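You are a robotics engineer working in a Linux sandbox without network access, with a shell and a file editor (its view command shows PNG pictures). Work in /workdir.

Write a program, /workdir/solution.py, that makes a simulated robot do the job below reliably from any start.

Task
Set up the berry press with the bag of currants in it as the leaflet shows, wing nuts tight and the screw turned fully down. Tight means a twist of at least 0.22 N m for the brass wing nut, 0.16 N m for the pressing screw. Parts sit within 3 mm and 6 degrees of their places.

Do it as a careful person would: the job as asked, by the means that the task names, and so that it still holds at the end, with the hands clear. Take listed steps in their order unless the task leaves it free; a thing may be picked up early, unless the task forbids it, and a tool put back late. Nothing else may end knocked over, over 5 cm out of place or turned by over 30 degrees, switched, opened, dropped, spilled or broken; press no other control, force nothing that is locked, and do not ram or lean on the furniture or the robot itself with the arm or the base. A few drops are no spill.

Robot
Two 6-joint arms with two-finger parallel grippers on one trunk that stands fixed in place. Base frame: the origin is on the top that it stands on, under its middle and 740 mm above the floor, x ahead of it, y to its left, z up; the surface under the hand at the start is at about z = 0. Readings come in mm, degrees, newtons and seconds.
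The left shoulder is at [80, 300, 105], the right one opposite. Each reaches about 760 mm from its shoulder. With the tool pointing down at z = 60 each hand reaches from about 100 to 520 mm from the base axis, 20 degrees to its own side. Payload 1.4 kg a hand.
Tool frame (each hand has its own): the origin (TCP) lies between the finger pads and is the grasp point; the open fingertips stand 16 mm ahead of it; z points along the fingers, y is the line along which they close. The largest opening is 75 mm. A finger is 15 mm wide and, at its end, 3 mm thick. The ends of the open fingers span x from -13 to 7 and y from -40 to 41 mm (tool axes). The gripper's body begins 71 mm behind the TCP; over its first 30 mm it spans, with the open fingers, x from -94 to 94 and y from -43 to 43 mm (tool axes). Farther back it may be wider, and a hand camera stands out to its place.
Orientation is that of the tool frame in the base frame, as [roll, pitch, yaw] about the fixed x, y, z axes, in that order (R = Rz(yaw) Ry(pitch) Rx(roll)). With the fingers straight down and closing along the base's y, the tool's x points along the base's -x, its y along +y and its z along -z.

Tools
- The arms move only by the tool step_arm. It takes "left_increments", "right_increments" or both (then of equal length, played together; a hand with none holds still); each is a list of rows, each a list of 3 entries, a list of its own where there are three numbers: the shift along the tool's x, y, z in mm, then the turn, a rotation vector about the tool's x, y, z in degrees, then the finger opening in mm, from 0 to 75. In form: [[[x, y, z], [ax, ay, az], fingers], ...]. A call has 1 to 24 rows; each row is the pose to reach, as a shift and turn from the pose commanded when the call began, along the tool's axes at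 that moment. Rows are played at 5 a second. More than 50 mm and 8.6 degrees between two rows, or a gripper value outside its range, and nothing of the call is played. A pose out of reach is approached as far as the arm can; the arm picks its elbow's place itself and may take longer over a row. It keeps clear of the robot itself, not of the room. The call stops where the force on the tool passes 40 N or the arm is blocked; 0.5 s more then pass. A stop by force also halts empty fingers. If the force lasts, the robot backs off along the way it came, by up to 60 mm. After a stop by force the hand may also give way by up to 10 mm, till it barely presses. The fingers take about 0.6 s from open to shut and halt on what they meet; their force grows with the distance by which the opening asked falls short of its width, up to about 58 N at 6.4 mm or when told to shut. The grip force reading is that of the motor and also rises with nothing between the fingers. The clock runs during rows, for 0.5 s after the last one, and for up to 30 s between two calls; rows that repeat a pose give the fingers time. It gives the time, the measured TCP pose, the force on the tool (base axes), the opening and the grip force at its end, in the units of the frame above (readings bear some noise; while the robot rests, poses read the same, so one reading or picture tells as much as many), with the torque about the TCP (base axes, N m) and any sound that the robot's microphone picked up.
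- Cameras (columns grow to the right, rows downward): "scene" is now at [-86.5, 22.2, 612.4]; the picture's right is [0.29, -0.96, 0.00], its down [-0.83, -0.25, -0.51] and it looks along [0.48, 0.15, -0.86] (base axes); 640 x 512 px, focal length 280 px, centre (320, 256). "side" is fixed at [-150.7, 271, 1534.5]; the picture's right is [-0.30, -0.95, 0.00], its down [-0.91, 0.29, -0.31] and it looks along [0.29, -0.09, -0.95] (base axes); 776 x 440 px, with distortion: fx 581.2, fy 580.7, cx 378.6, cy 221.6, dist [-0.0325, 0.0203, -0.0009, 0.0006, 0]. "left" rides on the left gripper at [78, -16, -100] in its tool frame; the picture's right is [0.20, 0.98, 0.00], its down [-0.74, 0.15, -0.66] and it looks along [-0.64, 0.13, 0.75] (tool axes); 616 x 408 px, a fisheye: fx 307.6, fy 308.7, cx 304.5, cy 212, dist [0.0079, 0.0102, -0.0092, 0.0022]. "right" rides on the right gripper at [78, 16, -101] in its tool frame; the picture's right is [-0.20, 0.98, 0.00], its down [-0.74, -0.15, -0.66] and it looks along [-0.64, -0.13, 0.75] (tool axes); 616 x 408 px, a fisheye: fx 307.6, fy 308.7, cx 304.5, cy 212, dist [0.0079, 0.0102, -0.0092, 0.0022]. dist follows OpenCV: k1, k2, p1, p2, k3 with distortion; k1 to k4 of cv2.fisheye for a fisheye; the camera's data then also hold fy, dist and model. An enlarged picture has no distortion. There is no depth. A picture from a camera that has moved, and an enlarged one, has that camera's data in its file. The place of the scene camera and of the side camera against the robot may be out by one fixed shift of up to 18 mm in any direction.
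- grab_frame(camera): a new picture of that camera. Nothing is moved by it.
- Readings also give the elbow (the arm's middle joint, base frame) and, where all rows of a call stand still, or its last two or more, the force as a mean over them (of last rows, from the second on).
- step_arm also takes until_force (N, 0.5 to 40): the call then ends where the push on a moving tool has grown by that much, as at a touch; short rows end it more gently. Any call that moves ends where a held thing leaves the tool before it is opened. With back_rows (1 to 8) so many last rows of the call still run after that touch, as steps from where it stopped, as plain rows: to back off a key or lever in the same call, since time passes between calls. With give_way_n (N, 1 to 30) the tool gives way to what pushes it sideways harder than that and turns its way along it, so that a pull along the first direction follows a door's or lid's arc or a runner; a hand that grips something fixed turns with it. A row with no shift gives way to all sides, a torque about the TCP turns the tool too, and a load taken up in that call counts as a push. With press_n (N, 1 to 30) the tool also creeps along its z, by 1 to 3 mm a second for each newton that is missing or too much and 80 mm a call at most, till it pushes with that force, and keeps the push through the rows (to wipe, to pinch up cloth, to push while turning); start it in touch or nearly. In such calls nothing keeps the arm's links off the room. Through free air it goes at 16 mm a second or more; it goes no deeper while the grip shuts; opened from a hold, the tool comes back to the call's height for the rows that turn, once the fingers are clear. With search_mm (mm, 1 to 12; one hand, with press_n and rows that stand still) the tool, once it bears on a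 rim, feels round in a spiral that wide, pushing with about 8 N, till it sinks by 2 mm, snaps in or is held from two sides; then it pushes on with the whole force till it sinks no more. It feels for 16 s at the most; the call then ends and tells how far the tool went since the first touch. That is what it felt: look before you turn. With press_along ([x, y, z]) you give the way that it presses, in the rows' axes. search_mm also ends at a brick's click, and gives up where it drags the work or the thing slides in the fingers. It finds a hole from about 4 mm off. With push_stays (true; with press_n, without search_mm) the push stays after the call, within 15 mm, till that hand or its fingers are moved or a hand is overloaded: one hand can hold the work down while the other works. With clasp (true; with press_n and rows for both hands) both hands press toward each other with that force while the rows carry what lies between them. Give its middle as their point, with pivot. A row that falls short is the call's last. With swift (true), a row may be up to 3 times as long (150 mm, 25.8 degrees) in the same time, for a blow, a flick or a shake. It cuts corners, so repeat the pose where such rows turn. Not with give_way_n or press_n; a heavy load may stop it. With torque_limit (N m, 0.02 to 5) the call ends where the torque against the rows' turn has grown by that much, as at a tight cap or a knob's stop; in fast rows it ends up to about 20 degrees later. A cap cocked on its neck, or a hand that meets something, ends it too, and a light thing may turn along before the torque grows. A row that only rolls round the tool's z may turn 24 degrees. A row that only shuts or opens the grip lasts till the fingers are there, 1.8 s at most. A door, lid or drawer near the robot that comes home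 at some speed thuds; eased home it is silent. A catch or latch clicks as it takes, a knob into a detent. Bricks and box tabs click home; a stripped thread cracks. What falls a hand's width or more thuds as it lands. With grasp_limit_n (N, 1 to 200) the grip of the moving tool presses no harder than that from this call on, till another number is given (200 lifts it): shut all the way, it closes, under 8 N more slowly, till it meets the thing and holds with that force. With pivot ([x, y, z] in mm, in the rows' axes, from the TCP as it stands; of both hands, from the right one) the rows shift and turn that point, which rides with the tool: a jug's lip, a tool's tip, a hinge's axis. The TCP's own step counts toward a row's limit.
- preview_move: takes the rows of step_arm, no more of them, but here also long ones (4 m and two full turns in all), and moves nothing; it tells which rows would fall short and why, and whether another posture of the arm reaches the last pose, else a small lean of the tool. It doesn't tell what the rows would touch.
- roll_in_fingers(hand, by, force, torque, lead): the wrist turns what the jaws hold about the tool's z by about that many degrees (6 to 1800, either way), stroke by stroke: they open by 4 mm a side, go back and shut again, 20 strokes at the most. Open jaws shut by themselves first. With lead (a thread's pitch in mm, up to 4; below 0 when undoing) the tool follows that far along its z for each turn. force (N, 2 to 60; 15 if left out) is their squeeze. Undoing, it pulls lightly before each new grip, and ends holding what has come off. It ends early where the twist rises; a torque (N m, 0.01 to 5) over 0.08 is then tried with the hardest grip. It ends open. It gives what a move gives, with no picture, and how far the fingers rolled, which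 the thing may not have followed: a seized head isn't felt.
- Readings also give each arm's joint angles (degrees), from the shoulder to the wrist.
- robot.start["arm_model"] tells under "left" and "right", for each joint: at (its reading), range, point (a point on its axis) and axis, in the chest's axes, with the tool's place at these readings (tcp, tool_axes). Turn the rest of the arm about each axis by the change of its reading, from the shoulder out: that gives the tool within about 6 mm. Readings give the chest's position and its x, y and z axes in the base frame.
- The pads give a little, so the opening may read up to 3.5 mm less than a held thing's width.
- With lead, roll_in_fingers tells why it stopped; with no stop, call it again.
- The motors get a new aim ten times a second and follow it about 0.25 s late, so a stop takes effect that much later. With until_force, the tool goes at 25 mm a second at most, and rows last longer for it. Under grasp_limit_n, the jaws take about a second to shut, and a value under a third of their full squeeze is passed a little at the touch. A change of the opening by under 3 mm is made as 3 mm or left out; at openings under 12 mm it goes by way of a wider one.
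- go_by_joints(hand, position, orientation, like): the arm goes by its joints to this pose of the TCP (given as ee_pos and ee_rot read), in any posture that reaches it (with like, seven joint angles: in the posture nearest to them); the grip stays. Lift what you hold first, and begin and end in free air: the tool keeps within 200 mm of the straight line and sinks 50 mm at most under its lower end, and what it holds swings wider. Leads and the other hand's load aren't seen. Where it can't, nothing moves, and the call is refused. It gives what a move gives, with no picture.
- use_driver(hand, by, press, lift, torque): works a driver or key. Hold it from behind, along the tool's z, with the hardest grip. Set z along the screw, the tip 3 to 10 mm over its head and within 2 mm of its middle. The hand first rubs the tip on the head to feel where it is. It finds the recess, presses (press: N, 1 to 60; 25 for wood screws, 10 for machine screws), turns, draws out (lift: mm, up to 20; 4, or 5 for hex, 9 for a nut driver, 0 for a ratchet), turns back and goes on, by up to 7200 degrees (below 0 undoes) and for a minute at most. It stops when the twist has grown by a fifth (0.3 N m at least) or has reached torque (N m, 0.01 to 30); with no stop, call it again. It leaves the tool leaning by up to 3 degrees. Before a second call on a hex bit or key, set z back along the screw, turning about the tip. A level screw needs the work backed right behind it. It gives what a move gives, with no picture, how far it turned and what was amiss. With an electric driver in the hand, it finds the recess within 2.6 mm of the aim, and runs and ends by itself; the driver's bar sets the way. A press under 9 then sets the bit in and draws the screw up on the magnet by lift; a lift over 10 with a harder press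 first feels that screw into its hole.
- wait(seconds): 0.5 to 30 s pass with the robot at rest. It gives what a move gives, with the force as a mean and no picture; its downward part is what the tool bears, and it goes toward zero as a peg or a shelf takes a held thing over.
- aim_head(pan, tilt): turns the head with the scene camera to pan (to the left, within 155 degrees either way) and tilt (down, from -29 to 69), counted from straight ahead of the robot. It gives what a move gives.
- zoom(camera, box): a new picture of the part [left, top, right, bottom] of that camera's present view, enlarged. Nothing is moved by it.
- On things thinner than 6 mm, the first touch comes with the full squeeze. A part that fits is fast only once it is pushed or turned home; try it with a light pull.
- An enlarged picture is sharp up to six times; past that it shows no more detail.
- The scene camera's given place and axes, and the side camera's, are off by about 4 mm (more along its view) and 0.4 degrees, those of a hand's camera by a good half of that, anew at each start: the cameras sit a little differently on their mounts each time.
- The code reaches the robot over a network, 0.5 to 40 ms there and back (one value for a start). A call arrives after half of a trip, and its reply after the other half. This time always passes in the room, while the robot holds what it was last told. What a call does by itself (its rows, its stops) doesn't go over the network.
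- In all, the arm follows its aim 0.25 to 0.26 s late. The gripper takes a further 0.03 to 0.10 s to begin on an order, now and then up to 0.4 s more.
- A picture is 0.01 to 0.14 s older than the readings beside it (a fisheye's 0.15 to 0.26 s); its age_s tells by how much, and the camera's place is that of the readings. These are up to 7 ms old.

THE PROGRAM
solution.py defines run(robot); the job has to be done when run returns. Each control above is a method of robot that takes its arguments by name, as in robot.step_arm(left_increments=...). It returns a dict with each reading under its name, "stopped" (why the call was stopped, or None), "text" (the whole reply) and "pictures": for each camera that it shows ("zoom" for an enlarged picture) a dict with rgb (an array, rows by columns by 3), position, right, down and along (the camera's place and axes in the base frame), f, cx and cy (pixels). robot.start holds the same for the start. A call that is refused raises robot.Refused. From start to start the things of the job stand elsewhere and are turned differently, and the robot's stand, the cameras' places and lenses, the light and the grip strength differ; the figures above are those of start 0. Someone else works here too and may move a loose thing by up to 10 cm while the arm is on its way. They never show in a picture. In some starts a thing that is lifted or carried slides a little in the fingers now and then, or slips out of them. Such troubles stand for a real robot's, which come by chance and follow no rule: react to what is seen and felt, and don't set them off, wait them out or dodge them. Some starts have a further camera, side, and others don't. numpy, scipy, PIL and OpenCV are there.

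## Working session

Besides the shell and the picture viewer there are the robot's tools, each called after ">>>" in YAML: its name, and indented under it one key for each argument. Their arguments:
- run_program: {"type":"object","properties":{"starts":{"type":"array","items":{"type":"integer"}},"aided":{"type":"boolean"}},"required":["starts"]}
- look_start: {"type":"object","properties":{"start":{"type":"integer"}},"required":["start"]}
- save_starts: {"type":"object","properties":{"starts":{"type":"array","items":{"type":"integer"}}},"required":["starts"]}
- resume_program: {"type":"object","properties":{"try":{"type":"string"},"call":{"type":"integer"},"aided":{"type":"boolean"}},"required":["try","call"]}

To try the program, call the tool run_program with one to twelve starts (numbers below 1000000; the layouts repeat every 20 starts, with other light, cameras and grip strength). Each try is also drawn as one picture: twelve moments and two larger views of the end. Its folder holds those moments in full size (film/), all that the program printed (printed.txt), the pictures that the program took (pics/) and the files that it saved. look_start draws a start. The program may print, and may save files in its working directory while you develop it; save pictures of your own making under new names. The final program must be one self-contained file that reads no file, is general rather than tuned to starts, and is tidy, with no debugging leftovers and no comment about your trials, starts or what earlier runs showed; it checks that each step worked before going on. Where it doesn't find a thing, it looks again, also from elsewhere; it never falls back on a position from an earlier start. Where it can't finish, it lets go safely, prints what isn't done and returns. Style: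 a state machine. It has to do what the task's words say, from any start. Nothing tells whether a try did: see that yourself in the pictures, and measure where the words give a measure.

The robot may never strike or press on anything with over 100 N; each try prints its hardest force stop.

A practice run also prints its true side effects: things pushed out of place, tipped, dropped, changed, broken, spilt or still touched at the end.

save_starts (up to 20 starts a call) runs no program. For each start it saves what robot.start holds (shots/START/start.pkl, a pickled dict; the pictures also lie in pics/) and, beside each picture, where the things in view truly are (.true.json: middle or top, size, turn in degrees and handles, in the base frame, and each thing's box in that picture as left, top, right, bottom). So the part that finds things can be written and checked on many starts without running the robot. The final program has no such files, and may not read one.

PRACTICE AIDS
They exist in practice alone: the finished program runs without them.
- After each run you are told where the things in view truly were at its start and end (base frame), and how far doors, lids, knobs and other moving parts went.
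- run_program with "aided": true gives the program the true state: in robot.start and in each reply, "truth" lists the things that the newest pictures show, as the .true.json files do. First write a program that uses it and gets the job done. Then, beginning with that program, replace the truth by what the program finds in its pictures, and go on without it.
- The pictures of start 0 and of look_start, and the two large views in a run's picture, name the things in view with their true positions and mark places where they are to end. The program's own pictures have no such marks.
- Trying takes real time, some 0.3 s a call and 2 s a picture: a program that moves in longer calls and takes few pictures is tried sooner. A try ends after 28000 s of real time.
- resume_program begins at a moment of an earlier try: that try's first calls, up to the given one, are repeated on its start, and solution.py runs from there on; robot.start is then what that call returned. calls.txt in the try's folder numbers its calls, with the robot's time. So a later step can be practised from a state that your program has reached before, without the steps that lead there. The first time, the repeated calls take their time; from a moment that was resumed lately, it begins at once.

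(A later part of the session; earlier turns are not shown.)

```bash
cd /workdir/dev && export OMP_NUM_THREADS=1 && ./cf && python3 build.py x_dev.py && cat cfg.json && wc -l ../solution.py src/* && cat build.py && cat x_dev.py
```

```text
{"draw": 1, "stop": 99, "states": ["survey", "calibrate", "sweep", "plan", "approach", "grasp", "carry", "fit", "release", "hunt", "search", "check", "prepare_nut", "wind", "tighten_nut", "prepare_screw", "stir", "tighten_screw", "leave", "recover", "set_aside", "give_up", "finish", "audit", "shove", "set_down"], "keep": 0}  2813 ../solution.py
   185 src/a_geometry.py
   246 src/b_shapes.py
   331 src/c_vision.py
   172 src/d_belief.py
   525 src/e_planner.py
   158 src/f_rig.py
   282 src/g_eyes.py
    77 src/h_places.py
   706 src/i_job.py
  5495 total
import glob,sys
src=''.join(open(f).read() for f in sorted(glob.glob('/workdir/dev/src/*.py')))
open('/workdir/dev/sol.py','w').write(src)
if len(sys.argv)>1:
    extra=''.join('\n'+open('/workdir/dev/'+f).read() for f in sys.argv[1:] if f!='final')
    open('/workdir/solution.py','w').write(src+extra)
# ======================= development hooks
import pickle as _pk, time as _tm, glob as _gl, os as _os, sys as _sys, types as _ty, traceback as _tb, json as _js
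np.set_printoptions(precision=1,suppress=True,linewidth=200)
_CFG=_js.load(open('/workdir/dev/cfg.json'))
_LOG=open('log.txt','w',buffering=1); _S={'n':0,'t':0.,'pic':0}
def log(*a): print(f"[{_S['n']} {_S['t']:.0f}]",*a,file=_LOG)
def _f(v): return ' '.join(f'{x:.1f}' for x in v)
class _Proxy:
    def __init__(s,r): s._r=r; s.start=r.start; s.Refused=r.Refused
    def __getattr__(s,k):
        def call(**a):
            if k=='step_arm' and _S.get('drop') is not None:
                key=[x for x in a if x.endswith('increments')][0]; rows=a[key]
                if _S['drop']>=len(rows): _S['drop']-=len(rows)
                else:
                    n=_S.pop('drop'); rows=(rows+[rows[-1]]*3)[:n+3]; rows=[[r[0],r[1],(_S['open'] if i>=n else 0.)] for i,r in enumerate(rows)][:24]
                    s._r.step_arm(**{key:rows}); r=s._r.step_arm(**{key:[[[0,0,0],[0,0,0],_S['open']]]*2+[[[0,0,0],[0,0,0],0.]]*4}); _S['n']+=2; _S['t']=r['time']
                    r['stopped']='forced: held thing left'; log('  > FORCED DROP @',_f(r[key.split('_')[0]+'_ee_pos']),'gap',r[key.split('_')[0]+'_finger_gap']); return r
            r=getattr(s._r,k)(**a); _S['n']+=1
            _S['t']=r.get('time',_S['t'])
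            if r.get('truth'): _S['truth']=r['truth']
            if k not in('grab_frame','zoom','aim_head'):
                h=a.get('hand') or ('left' if 'left_increments' in a else 'right'); rows=a.get(h+'_increments')
                opt=' '.join(f'{x}={np.round(y,2) if not isinstance(y,str) else y}' for x,y in a.items() if not x.endswith('increments'))
                extra=[l for l in r['text'].split('\n') if l and not l.startswith(('left_','right_','time','chest','head','left joints allow','right joints allow'))]
                log('  >',k,h[0],(f'{len(rows)}r {_f(rows[-1][0])} | {_f(rows[-1][1])} g{rows[-1][2]:.0f}' if rows else ''),opt or '','@',_f(r[h+'_ee_pos']),'F',_f(r[h+'_ft_force']),'M',' '.join(f'{x:.2f}' for x in r[h+'_moment']),'gap',r[h+'_finger_gap'],r[h+'_grasp_force'],(r['stopped'] or '')[:130],' / '.join(l for l in extra if not l.startswith(('stopped in','stops so far')))[:300])
            return r
        return call
def _draw(eyes,pic,name,tag):
    b=eyes.belief; im=pic.rgb.copy()
    if name in b.places:
        T=inv(b.eye(pic))@b.pose(name); f=Fit(pic,kind_of(name).shape,T,np.zeros((6,6)),eyes.cover(pic,[name]))
        for u,v in f.trace(T)[1].round().astype(int): im[v,u]=(0,255,255)
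    _os.makedirs('ov',exist_ok=True); cv2.imwrite(f"ov/{_S['n']:04d}_{name.replace(' ','')}_{tag}.jpg",im[:,:,::-1],[1,92])
_m0,_ab0,_id0=Eyes.match,Eyes.absorb,Eyes.identify
def _match(s,p,n):
    r=_m0(s,p,n); _S['m']=r; return r
def _absorb(s,*m): _S['m']=m; return _ab0(s,*m)
def _seer(f0):
    def _measure(s,p,n,*a,**k):
        ok=f0(s,p,n,*a,**k); f,pose=_S['m'][:2]; b=s.belief; par=b.places[n].parent
        c=shift(*kind_of(n).shape.centre)
        log('    see',p.camera[0],n,'OK' if ok else 'NO',f'q{f.quality:.2f} v{f.in_view:.2f} inn {_f(untwist(inv(pose@c)@f.pose@c))}' if f else '',f'| on {par} {_f(b.value(n))}',f"| press {_f(untwist(b.relative(n,'press')))}" if 'press' in b.places and n!='press' and norm(b.relative(n,'press')[:2,3])<125 else f'| at {_f(b.pose(n)[:3,3])}')
        if _CFG.get('draw') and (n not in('press',) or not ok or _CFG['draw']>1): _draw(s,p,n,'ok' if ok else 'no')
        return ok
    return _measure
def _identify(s,n,v):
    _id0(s,n,v); log('    identify',n,(f"q{_S['m'][0].quality:.2f} " if _S['m'][0] else '')+_f(s.belief.middle(n)) if n in s.belief.places else 'NO')
_sift0,_disc0,_tint0=Eyes.sift,Eyes.discover,Eyes.tints
def _sift(s,n,g):
    r=_sift0(s,n,g)
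    if _S.get('disc') and g: log('      sift',' | '.join(f"{x.score:.2f}{'L' if x.leaning else ''} q{x.quality:.2f} t{tilt_of(x.pose):.0f} {' '.join(f'{v:.0f}' for v in apply(x.pose,[kind_of(n).shape.centre])[0])}" for x in sorted(g,key=lambda x:-x.score-x.quality)[:4]))
    return r
def _discover(s,n,p,pt):
    _S['disc']=1; t=_tm.time()
    if _CFG.get('keepd',1):
        _os.makedirs('kp',exist_ok=True)
        q=Picture.__new__(Picture); q.__dict__.update({k:x for k,x in p.__dict__.items() if k not in('image','edges','light','colours')})
        with open(f"kp/d{_S['n']:04d}.pkl",'wb') as f: _P(f).dump((s.belief,dict(s.rig.gap),q,n,pt))
    ok=_disc0(s,n,p,pt); _S['disc']=0; log('    discover',p.camera[0],n,_f(pt),f"FOUND {_f(s.belief.middle(n))} tilt {tilt_of(s.belief.pose(n)):.0f}" if ok else 'NO',f'{_tm.time()-t:.0f}s'); _draw(s,p,n,'disc'); return ok
def _tint(s,p,n,pose=None):
    t=_tint0(s,p,n,pose)
    if pose is None or not _sys._getframe(2).f_code.co_name=='sift': log("      tint",n,*(f"{x:.2f}" for x in t))
    return t
Eyes.sift,Eyes.discover,Eyes.tints=_sift,_discover,_tint
_ho0=Belief.hand_on
def _hand_on(s,name,parent,*a):
    _ho0(s,name,parent,*a); _S.pop('drop',None); j=_S['job']; dropped=j.__dict__.setdefault('dropped',set())
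    if parent in SIDE and j.way is not CORRECTION and j.title not in dropped and _CFG.get('drops'):
        rg=np.random.default_rng([_S['start'],len(j.done),_CFG.get('seed',0)]); dropped.add(j.title)
        if rg.random()<_CFG['drops'].get(j.kind,0): _S['drop']=int(rg.integers(*_CFG.get('droprows',(3,30)))); _S['open']=float(min(j.move.grasp.width+22,75))
Belief.hand_on=_hand_on
if _CFG.get('noturn'):
    def _skip(s): s.done[s.title]=s.name; return s.plan
    Job.prepare_nut=Job.prepare_screw=_skip
Eyes.match,Eyes.absorb,Eyes.identify,Eyes.measure,Eyes.follow=_match,_absorb,_identify,_seer(Eyes.measure),_seer(Eyes.follow)
class _P(_pk.Pickler):
    def persistent_id(s,o):
        if isinstance(o,_Proxy): return 'robot'
        if isinstance(o,type) and globals().get(o.__name__) is o and o.__module__==__name__: return 'c:'+o.__name__
class _U(_pk.Unpickler):
    def persistent_load(s,i): return s.robot if i=='robot' else globals()[i[2:]]
def _save(job,state):
    _os.makedirs('st',exist_ok=True); rig=job.rig; reply=rig.reply; rig.reply={k:v for k,v in reply.items() if k!='pictures'}
    view=rig.view; v=Picture.__new__(Picture); v.__dict__.update({k:x for k,x in view.__dict__.items() if k not in('image','edges','light','colours')}); v.rgb=None; rig.view=v
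    with open(f"st/{_S['n']:04d}_{_S['t']:.2f}_{state}.pkl",'wb') as f: _P(f).dump(job)
    rig.reply,rig.view=reply,view
def _wrap_state(name):
    f0=getattr(Job,name)
    def f(s,*a):
        if not a:
            _S['job']=s
            if name=='release': _S.pop('drop',None)
            if _S.get('saved')!=_S['n'] and _sys._getframe(1).f_code.co_name=='run': _save(s,name); _S['saved']=_S['n']
            m=s.move
            log('==',name,'|',s.step.title if s.step else 'END',s.name,(f'{m.hand} lean {m.grasp.lean} w{m.grasp.width} cost {m.cost:.1f} final {m.final}' if m and name=='approach' else ''),f'wall {_tm.time()-_S["w"]:.0f}')
            if name=='plan' and len(s.done)>=_CFG.get('stop',99): return None
        try: return f0(s,*a)
        except Trouble as e: log('!! Trouble',e); raise
    f.__name__=name; setattr(Job,name,f)
for _n in _CFG['states']:
    if hasattr(Job,_n): _wrap_state(_n)
_p0=Rig.picture
def _picture(s,c):
    p=_p0(s,c)
    if _CFG.get('keep') and c!='scene':
        _os.makedirs('kp',exist_ok=True)
        with open(f"kp/{_S['n']:04d}.pkl",'wb') as f: _P(f).dump((s.belief,dict(s.gap),p))
    return p
Rig.picture=_picture
def run(robot):
    _S['start']=int(_os.getcwd().split('_start')[-1].split('_')[0]); _S['w']=_tm.time(); r=_Proxy(robot); t=robot.start['time']; _S['t']=t
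    try:
        if t<0.5: job=Job(r); job.run()
        else:
            start=_os.getcwd().split('_start')[-1].split('_')[0]; best=None
            for f in sorted(_gl.glob(f'/workdir/runs/*_start{start}/st/*.pkl')+_gl.glob(f'/workdir/runs/*_start{start}_*/st/*.pkl')):
                n,tt,state=_os.path.basename(f)[:-4].split('_',2)
                if abs(float(tt)-t)<0.9 and int(n)==_CFG.get('call',int(n)):
                    u=_U(open(f,'rb')); u.robot=r; j=u.load()
                    d=sum(norm(j.rig.read[h][:3,3]-robot.start[h+'_ee_pos']) for h in SIDE if h+'_ee_pos' in robot.start)+abs(float(tt)-t)
                    if best is None or d<=best[0]: best=(d,f,j,int(n),state)
            d,f,job,_S['n'],state=best; log('resumed',f,d); state=_CFG.get('state') or state
            job.__dict__.setdefault('attempts',Counter()); job.belief.__dict__.setdefault('last_seen',{}); job.eyes.__dict__.setdefault('doubtful',set())
            for k,v in _CFG.get('set',{}).items(): job.__dict__.setdefault(k,eval(v))
            job.begin=getattr(job,state) if hasattr(job,state) else _ty.MethodType(globals()[state],job); b=job.begin; del job.begin
            Job.begin=lambda s:b(); job.run()
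    except Exception as e: log(_tb.format_exc()); print(repr(e)[:200])
    log('FINAL',{k:_f(untwist(job.belief.relative(v,'press'))) for k,v in job.done.items()})
    print('done',len(job.done),dict(job.troubles),dict(job.corrections),f"sim {_S['t']:.0f} wall {_tm.time()-_S['w']:.0f} calls {_S['n']} rss {__import__('resource').getrusage(0).ru_maxrss>>10}")
```

>>> run_program:
  starts: [75,76,77,79,80,81]

```text
start 75: the program ran to its end; ended at 1277 s after 857 calls; force stops 0; side effects: none; picture: runs/041_start75/film.png
truly, at the start (base frame, mm): wooden drain grid middle [453.0, 297.0, 8.0], turned -113.0 degrees; stave basket half middle [134.0, -136.0, 45.0], turned 101.0 degrees; stave basket half middle [262.0, 251.0, 45.0], turned -27.0 degrees; brass-headed pin middle [153.0, -523.0, 47.0], turned -63.0 degrees; brass-headed pin middle [179.0, -573.0, 47.0], turned -63.0 degrees; tied bag of currants middle [448.0, 89.0, 37.0], turned -101.0 degrees; green pressing disc middle [276.0, -376.0, 14.0], turned 101.0 degrees; green yoke middle [460.0, -286.0, 9.0], turned 81.0 degrees; brass wing nut middle [545.0, -388.0, 11.0], turned -114.0 degrees; brass wing nut middle [502.0, -68.0, 11.0], turned 50.0 degrees; pressing screw middle [490.0, -479.0, 10.0], turned 9.0 degrees; must basin middle [690.0, 330.0, 43.0], turned -90.0 degrees; berry press leaflet middle [699.0, -176.0, 133.0], turned -88.0 degrees; pin holder middle [200.0, -531.0, 20.0], turned -63.0 degrees
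truly, at the end (base frame, mm): wooden drain grid middle [351.0, -150.0, 38.0], turned 90.0 degrees; stave basket half middle [350.0, -176.0, 81.0], turned 90.0 degrees; stave basket half middle [351.0, -123.0, 81.0], turned -90.0 degrees; brass-headed pin middle [423.0, -150.0, 94.0], turned 13.0 degrees; brass-headed pin middle [278.0, -149.0, 94.0], turned 31.0 degrees; tied bag of currants middle [349.0, -150.0, 83.0], turned -116.0 degrees; green pressing disc middle [349.0, -149.0, 112.0], turned 160.0 degrees; green yoke middle [351.0, -150.0, 153.0], turned 90.0 degrees; brass wing nut middle [350.0, -50.0, 169.0], turned -156.0 degrees; brass wing nut middle [350.0, -250.0, 169.0], turned -26.0 degrees; pressing screw middle [351.0, -150.0, 170.0], turned 76.0 degrees; pin holder middle [200.0, -531.0, 20.0], turned -63.0 degrees
screw: there is no clear way for the right arm
The press is set up.
done 11 {'screw': 1} {'front pin': 1} sim 1277 wall 1591 calls 857 rss 514

start 76: the program ran to its end; ended at 1214 s after 852 calls; force stops 0; side effects: none; picture: runs/041_start76/film.png
truly, at the start (base frame, mm): wooden drain grid middle [496.0, 114.0, 8.0], turned -16.0 degrees; stave basket half middle [170.0, 106.0, 45.0], turned -127.0 degrees; stave basket half middle [319.0, 269.0, 45.0], turned -61.0 degrees; brass-headed pin middle [270.0, -369.0, 47.0], turned -108.0 degrees; brass-headed pin middle [252.0, -422.0, 47.0], turned -108.0 degrees; tied bag of currants middle [514.0, -37.0, 37.0], turned 104.0 degrees; green pressing disc middle [185.0, -113.0, 14.0], turned 16.0 degrees; green yoke middle [495.0, -471.0, 9.0], turned -24.0 degrees; brass wing nut middle [520.0, -267.0, 11.0], turned 73.0 degrees; brass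 wing nut middle [165.0, -361.0, 11.0], turned -90.0 degrees; pressing screw middle [270.0, -255.0, 10.0], turned 174.0 degrees; pin holder middle [297.0, -408.0, 20.0], turned -108.0 degrees; must basin middle [690.0, 430.0, 43.0], turned -90.0 degrees; berry press leaflet middle [704.0, -39.0, 133.0], turned -92.0 degrees
truly, at the end (base frame, mm): wooden drain grid middle [350.0, -49.0, 38.0], turned -88.0 degrees; stave basket half middle [350.0, -76.0, 81.0], turned 91.0 degrees; stave basket half middle [350.0, -23.0, 81.0], turned -89.0 degrees; brass-headed pin middle [278.0, -51.0, 94.0], turned -50.0 degrees; brass-headed pin middle [422.0, -49.0, 94.0], turned -62.0 degrees; tied bag of currants middle [349.0, -50.0, 83.0], turned 122.0 degrees; green pressing disc middle [351.0, -49.0, 112.0], turned 1.0 degrees; green yoke middle [350.0, -50.0, 153.0], turned 90.0 degrees; brass wing nut middle [350.0, 50.0, 169.0], turned 39.0 degrees; brass wing nut middle [350.0, -150.0, 169.0], turned 109.0 degrees; pressing screw middle [350.0, -50.0, 170.0], turned 76.0 degrees
right nut: the right hand does not get to the nut
The press is set up.
done 11 {'right nut': 1} {'left half': 1, 'right half': 1} sim 1214 wall 1495 calls 852 rss 508

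start 77: the program ran to its end; ended at 1243 s after 931 calls; force stops 0; side effects: none; picture: runs/041_start77/film.png
truly, at the start (base frame, mm): wooden drain grid middle [453.0, 608.0, 8.0], turned -165.0 degrees; stave basket half middle [257.0, 413.0, 45.0], turned -101.0 degrees; stave basket half middle [177.0, 573.0, 45.0], turned 31.0 degrees; brass-headed pin middle [281.0, -122.0, 47.0], turned -88.0 degrees; brass-headed pin middle [283.0, -178.0, 47.0], turned -88.0 degrees; tied bag of currants middle [513.0, 381.0, 37.0], turned -86.0 degrees; green pressing disc middle [144.0, 83.0, 14.0], turned 2.0 degrees; green yoke middle [478.0, 45.0, 9.0], turned -121.0 degrees; brass wing nut middle [324.0, -18.0, 11.0], turned 102.0 degrees; brass wing nut middle [335.0, -314.0, 11.0], turned -104.0 degrees; pressing screw middle [418.0, -190.0, 10.0], turned 106.0 degrees; pin holder middle [320.0, -149.0, 20.0], turned -88.0 degrees
truly, at the end (base frame, mm): wooden drain grid middle [350.0, 200.0, 38.0], turned 89.0 degrees; stave basket half middle [350.0, 175.0, 81.0], turned 91.0 degrees; stave basket half middle [348.0, 227.0, 81.0], turned -89.0 degrees; brass-headed pin middle [277.0, 200.0, 94.0], turned -45.0 degrees; brass-headed pin middle [421.0, 203.0, 94.0], turned -46.0 degrees; tied bag of currants middle [349.0, 200.0, 83.0], turned -113.0 degrees; green pressing disc middle [350.0, 201.0, 112.0], turned 48.0 degrees; green yoke middle [350.0, 200.0, 153.0], turned -90.0 degrees; brass wing nut middle [350.0, 300.0, 169.0], turned 174.0 degrees; brass wing nut middle [350.0, 100.0, 169.0], turned -147.0 degrees; pressing screw middle [350.0, 200.0, 170.0], turned 124.0 degrees
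back pin: the pin does not go into its place
back pin: the fingers shut to 0 mm, not on the pin
Not done: back pin
done 11 {'back pin': 2} {'right half': 1, 'left half': 2, 'back pin': 2, 'front pin': 1} sim 1243 wall 1639 calls 931 rss 479

start 79: the program ran to its end; ended at 1149 s after 832 calls; force stops 0; side effects: none; picture: runs/041_start79/film.png
truly, at the start (base frame, mm): wooden drain grid middle [351.0, 345.0, 8.0], turned 18.0 degrees; stave basket half middle [325.0, 136.0, 45.0], turned 58.0 degrees; stave basket half middle [148.0, 74.0, 45.0], turned 178.0 degrees; brass-headed pin middle [309.0, -334.0, 47.0], turned -103.0 degrees; brass-headed pin middle [296.0, -389.0, 47.0], turned -103.0 degrees; tied bag of currants middle [501.0, 163.0, 37.0], turned -133.0 degrees; green pressing disc middle [151.0, -83.0, 14.0], turned 81.0 degrees; green yoke middle [441.0, -364.0, 9.0], turned -87.0 degrees; brass wing nut middle [555.0, -18.0, 11.0], turned 43.0 degrees; brass wing nut middle [223.0, -253.0, 11.0], turned -149.0 degrees; pressing screw middle [511.0, -159.0, 10.0], turned -36.0 degrees; pin holder middle [340.0, -370.0, 20.0], turned -103.0 degrees; must basin middle [690.0, 430.0, 43.0], turned -90.0 degrees; berry press leaflet middle [704.0, -66.0, 133.0], turned -90.0 degrees
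truly, at the end (base frame, mm): wooden drain grid middle [351.0, -50.0, 38.0], turned -90.0 degrees; stave basket half middle [350.0, -77.0, 81.0], turned 90.0 degrees; stave basket half middle [350.0, -25.0, 81.0], turned -90.0 degrees; brass-headed pin middle [422.0, -50.0, 94.0], turned -90.0 degrees; brass-headed pin middle [277.0, -51.0, 94.0], turned -46.0 degrees; tied bag of currants middle [350.0, -49.0, 83.0], turned -165.0 degrees; green pressing disc middle [350.0, -50.0, 112.0], turned 122.0 degrees; green yoke middle [350.0, -50.0, 153.0], turned -90.0 degrees; brass wing nut middle [350.0, 50.0, 169.0], turned 49.0 degrees; brass wing nut middle [350.0, -150.0, 169.0], turned 169.0 degrees; pressing screw middle [350.0, -50.0, 170.0], turned 74.0 degrees
The press is set up.
done 11 {} {'right half': 1, 'disc': 1, 'front pin': 1, 'yoke': 1} sim 1149 wall 1538 calls 832 rss 481

start 80: the program ran to its end; ended at 1114 s after 776 calls; force stops 0; side effects: none; picture: runs/041_start80/film.png
truly, at the start (base frame, mm): wooden drain grid middle [413.0, 452.0, 8.0], turned -98.0 degrees; stave basket half middle [258.0, 351.0, 45.0], turned 93.0 degrees; stave basket half middle [253.0, 495.0, 45.0], turned 85.0 degrees; brass-headed pin middle [248.0, -223.0, 47.0], turned -80.0 degrees; brass-headed pin middle [258.0, -279.0, 47.0], turned -80.0 degrees; tied bag of currants middle [484.0, 250.0, 37.0], turned 4.0 degrees; green pressing disc middle [298.0, -83.0, 14.0], turned 94.0 degrees; green yoke middle [535.0, -211.0, 9.0], turned -88.0 degrees; brass wing nut middle [68.0, -123.0, 11.0], turned 105.0 degrees; brass wing nut middle [414.0, -279.0, 11.0], turned 6.0 degrees; pressing screw middle [510.0, -7.0, 10.0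], turned -31.0 degrees; pin holder middle [291.0, -245.0, 20.0], turned -80.0 degrees; berry press leaflet middle [703.0, 104.0, 133.0], turned -90.0 degrees
truly, at the end (base frame, mm): wooden drain grid middle [350.0, 150.0, 38.0], turned 90.0 degrees; stave basket half middle [350.0, 125.0, 81.0], turned 90.0 degrees; stave basket half middle [351.0, 177.0, 81.0], turned -90.0 degrees; brass-headed pin middle [279.0, 151.0, 94.0], turned -49.0 degrees; brass-headed pin middle [423.0, 151.0, 94.0], turned -2.0 degrees; tied bag of currants middle [349.0, 151.0, 83.0], turned 14.0 degrees; green pressing disc middle [351.0, 150.0, 112.0], turned 126.0 degrees; green yoke middle [350.0, 150.0, 153.0], turned -90.0 degrees; brass wing nut middle [350.0, 250.0, 169.0], turned -111.0 degrees; brass wing nut middle [350.0, 50.0, 169.0], turned 3.0 degrees; pressing screw middle [350.0, 150.0, 170.0], turned 98.0 degrees
bag: the bag has slipped out of the fingers
The press is set up.
done 11 {'bag': 1} {'yoke': 1} sim 1114 wall 1328 calls 776 rss 482

start 81: the program ran to its end; ended at 1205 s after 815 calls; force stops 0; side effects: none; picture: runs/041_start81/film.png
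truly, at the start (base frame, mm): wooden drain grid middle [420.0, 304.0, 8.0], turned 31.0 degrees; stave basket half middle [144.0, 147.0, 45.0], turned 106.0 degrees; stave basket half middle [402.0, 134.0, 45.0], turned -75.0 degrees; brass-headed pin middle [223.0, -505.0, 47.0], turned -54.0 degrees; brass-headed pin middle [256.0, -550.0, 47.0], turned -54.0 degrees; tied bag of currants middle [443.0, -2.0, 37.0], turned 99.0 degrees; green pressing disc middle [216.0, -331.0, 14.0], turned -101.0 degrees; green yoke middle [412.0, -374.0, 9.0], turned -76.0 degrees; brass wing nut middle [184.0, -67.0, 11.0], turned -86.0 degrees; brass wing nut middle [144.0, -160.0, 11.0], turned -130.0 degrees; pressing screw middle [208.0, -235.0, 11.0], turned 177.0 degrees; berry press leaflet middle [627.0, -193.0, 133.0], turned -92.0 degrees; pin holder middle [270.0, -505.0, 20.0], turned -54.0 degrees; must basin middle [640.0, 380.0, 43.0], turned -90.0 degrees
truly, at the end (base frame, mm): wooden drain grid middle [300.0, -99.0, 38.0], turned -90.0 degrees; stave basket half middle [301.0, -126.0, 81.0], turned 91.0 degrees; stave basket half middle [301.0, -74.0, 81.0], turned -89.0 degrees; brass-headed pin middle [229.0, -101.0, 94.0], turned 43.0 degrees; brass-headed pin middle [373.0, -99.0, 94.0], turned 0.0 degrees; tied bag of currants middle [299.0, -100.0, 83.0], turned 91.0 degrees; green pressing disc middle [301.0, -98.0, 112.0], turned -25.0 degrees; green yoke middle [301.0, -100.0, 153.0], turned 90.0 degrees; brass wing nut middle [300.0, -200.0, 169.0], turned -70.0 degrees; brass wing nut middle [300.0, 0.0, 169.0], turned -50.0 degrees; pressing screw middle [301.0, -100.0, 170.0], turned 90.0 degrees
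screw: the left hand does not get to the screw
screw: the left hand does not get to the screw
The press is set up.
done 11 {'screw': 2} {'right half': 1} sim 1205 wall 1416 calls 815 rss 510
```

```bash
cd /workdir/dev && cat lg && grep -n "^\[.*\(==\|!!\)" ../runs/041_start77/log.txt | cut -c1-140 | sed -n 1,140p
```

```text
#!/bin/bash
# lg run from to [grep -v pattern]
awk -v a=$2 -v b=$3 '{n=substr($1,2)+0} n>=a && n<=b' /workdir/runs/$1/log.txt | grep -vE "${4:-ZZZZ}" | sed 's/> step_arm />/; s/  */ /g; s/| -*0.0 -*0.0 -*0.0 g/g/; s/stopped in row/STOP/; s/the force on the tool changed by as much as was asked.*/force/; s/ | on [a-z]* [-0-9. ]*|/ |/' | cut -c1-${W:-200}
4:[3 11] == survey | grid None  wall 7
27:[31 35] == calibrate | grid None  wall 64
52:[55 80] == sweep | grid None  wall 108
53:[55 80] == plan | grid None  wall 108
56:[57 88] == approach | grid grid left lean 16 w56.7 cost 2.5 final True wall 114
59:[59 92] == grasp | grid grid  wall 118
69:[68 100] == carry | grid grid  wall 129
73:[70 105] == fit | grid grid  wall 136
83:[76 110] == release | grid grid  wall 146
86:[78 112] == check | grid grid  wall 148
89:[79 112] == plan | left half grid  wall 149
90:[79 112] == approach | left half half 2 left lean 16 w6.4 cost 1.0 final True wall 150
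94:[82 121] == grasp | left half half 2  wall 158
102:[89 127] == carry | left half half 2  wall 167
108:[92 134] == fit | left half half 2  wall 177
121:[98 139] == release | left half half 2  wall 186
124:[100 142] == check | left half half 2  wall 188
127:[101 142] == plan | right half half 2  wall 189
128:[101 142] == approach | right half half 1 left lean 16 w6.4 cost 4.7 final False wall 194
131:[103 149] == grasp | right half half 1  wall 200
141:[112 157] == carry | right half half 1  wall 211
144:[114 159] == set_down | right half half 1  wall 215
147:[116 161] == release | right half half 1  wall 218
151:[119 164] == plan | right half half 1  wall 221
152:[119 164] == approach | right half half 1 left lean 24 w6.4 cost 1.7 final True wall 221
155:[121 168] == grasp | right half half 1  wall 226
163:[128 174] == carry | right half half 1  wall 235
169:[131 182] == fit | right half half 1  wall 244
206:[149 197] == release | right half half 1  wall 275
209:[151 200] == check | right half half 1  wall 278
213:[152 200] == plan | front pin half 1  wall 279
214:[152 200] == approach | right half half 1 left lean 16 w6.4 cost 1.0 final True wall 280
218:[154 202] == grasp | right half half 1  wall 283
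229:[160 207] == fit | right half half 1  wall 291
254:[172 215] == release | right half half 1  wall 313
257:[174 218] == check | right half half 1  wall 316
261:[175 218] == plan | front pin half 1  wall 318
262:[175 218] == approach | left half half 2 left lean 16 w6.4 cost 1.1 final True wall 318
266:[177 221] == grasp | left half half 2  wall 321
280:[185 227] == fit | left half half 2  wall 332
285:[187 228] == release | left half half 2  wall 334
288:[189 231] == check | left half half 2  wall 336
292:[190 231] == plan | front pin half 2  wall 338
293:[190 231] == approach | front pin pin 2 left lean 32 w14.8 cost 1.4 final True wall 339
297:[192 235] == grasp | front pin pin 2  wall 342
313:[203 243] == carry | front pin pin 2  wall 355
319:[205 247] == fit | front pin pin 2  wall 362
365:[223 268] == release | front pin pin 2  wall 405
368:[225 270] == check | front pin pin 2  wall 408
379:[229 274] == plan | back pin pin 2  wall 414
380:[229 274] == approach | left half half 2 left lean 16 w6.4 cost 1.1 final True wall 415
384:[231 278] == grasp | left half half 2  wall 418
395:[237 282] == fit | left half half 2  wall 426
408:[243 286] == release | left half half 2  wall 436
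411:[245 289] == check | left half half 2  wall 439
416:[246 289] == plan | back pin half 2  wall 441
417:[246 289] == approach | back pin pin 1 left lean 32 w14.8 cost 1.6 final True wall 441
421:[248 292] == grasp | back pin pin 1  wall 445
440:[261 302] == carry | back pin pin 1  wall 461
446:[263 306] == fit | back pin pin 1  wall 468
572:[313 350] == release | back pin pin 1  wall 572
575:[315 353] == check | back pin pin 1  wall 575
588:[319 357] == plan | bag pin 1  wall 580
589:[319 357] == approach | back pin pin 1 left lean 24 w14.8 cost 1.9 final True wall 580
593:[321 360] == grasp | back pin pin 1  wall 583
605:[327 364] == fit | back pin pin 1  wall 591
657:[348 381] !! Trouble the pin does not go into its place
658:[348 381] == recover | back pin pin 1  wall 632
663:[349 381] == release | back pin pin 1  wall 633
667:[352 384] == check | back pin pin 1  wall 638
680:[356 388] == plan | bag pin 1  wall 643
681:[356 388] == approach | back pin pin 1 left lean 32 w14.8 cost 2.3 final True wall 644
685:[358 390] == grasp | back pin pin 1  wall 646
693:[363 395] !! Trouble the fingers shut to 0 mm, not on the pin
694:[363 395] == recover | back pin pin 1  wall 651
699:[367 404] == hunt | back pin pin 1  wall 656
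705:[370 410] == audit | back pin pin 1  wall 662
711:[372 413] == plan | bag pin 1  wall 665
712:[372 413] == approach | front pin pin 2 left lean 24 w14.8 cost 2.7 final True wall 665
716:[374 416] == grasp | front pin pin 2  wall 667
728:[380 420] == fit | front pin pin 2  wall 675
754:[390 428] == release | front pin pin 2  wall 694
757:[392 431] == check | front pin pin 2  wall 697
770:[396 434] == plan | bag pin 2  wall 702
771:[396 434] == approach | bag bag left lean 24 w17 cost 1.0 final True wall 702
774:[398 437] == grasp | bag bag  wall 705
784:[407 445] == carry | bag bag  wall 714
788:[409 449] == fit | bag bag  wall 719
819:[429 463] == release | bag bag  wall 742
822:[431 466] == check | bag bag  wall 744
829:[432 466] == plan | disc bag  wall 746
830:[432 466] == approach | disc disc left lean 16 w37 cost 0.7 final True wall 746
833:[434 469] == grasp | disc disc  wall 749
845:[445 477] == carry | disc disc  wall 759
851:[447 481] == fit | disc disc  wall 765
877:[457 491] == release | disc disc  wall 782
880:[459 494] == check | disc disc  wall 785
887:[460 494] == plan | yoke disc  wall 787
888:[460 494] == approach | yoke yoke left lean 32 w33.8 cost 3.4 final True wall 787
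891:[462 499] == grasp | yoke yoke  wall 791
901:[471 506] == carry | yoke yoke  wall 800
905:[473 510] == fit | yoke yoke  wall 807
918:[481 516] == release | yoke yoke  wall 820
921:[483 519] == check | yoke yoke  wall 822
928:[484 519] == plan | left nut yoke  wall 823
929:[484 519] == approach | left nut nut 2 left lean 32 w21 cost 2.0 final True wall 826
932:[486 525] == grasp | left nut nut 2  wall 831
942:[495 532] == carry | left nut nut 2  wall 840
946:[497 537] == fit | left nut nut 2  wall 846
953:[501 540] == release | left nut nut 2  wall 851
956:[503 542] == check | left nut nut 2  wall 853
963:[504 542] == plan | left nut nut 2  wall 854
964:[504 542] == prepare_nut | left nut nut 2  wall 854
973:[509 547] == wind | left nut nut 2  wall 860
980:[514 554] == wind | left nut nut 2  wall 868
987:[519 562] == wind | left nut nut 2  wall 875
994:[524 572] == wind | left nut nut 2  wall 885
1001:[529 581] == wind | left nut nut 2  wall 894
1008:[534 591] == wind | left nut nut 2  wall 904
1015:[539 600] == wind | left nut nut 2  wall 913
1022:[544 610] == wind | left nut nut 2  wall 924
1029:[549 618] == wind | left nut nut 2  wall 932
1036:[554 628] == wind | left nut nut 2  wall 943
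1043:[559 638] == wind | left nut nut 2  wall 953
1050:[564 647] == wind | left nut nut 2  wall 964
1057:[569 656] == wind | left nut nut 2  wall 973
1064:[574 666] == wind | left nut nut 2  wall 985
1071:[579 676] == wind | left nut nut 2  wall 995
1078:[584 686] == wind | left nut nut 2  wall 1007
1085:[589 696] == wind | left nut nut 2  wall 1016
1092:[594 705] == wind | left nut nut 2  wall 1027
1099:[599 714] == wind | left nut nut 2  wall 1037
1106:[604 724] == wind | left nut nut 2  wall 1049
1113:[609 733] == wind | left nut nut 2  wall 1059
1120:[614 743] == wind | left nut nut 2  wall 1071
1127:[619 752] == wind | left nut nut 2  wall 1081
1134:[624 762] == wind | left nut nut 2  wall 1094
1142:[630 778] == wind | left nut nut 2  wall 1114
1146:[633 785] == tighten_nut | left nut nut 2  wall 1121
1155:[641 793] == leave | left nut nut 2  wall 1132
```

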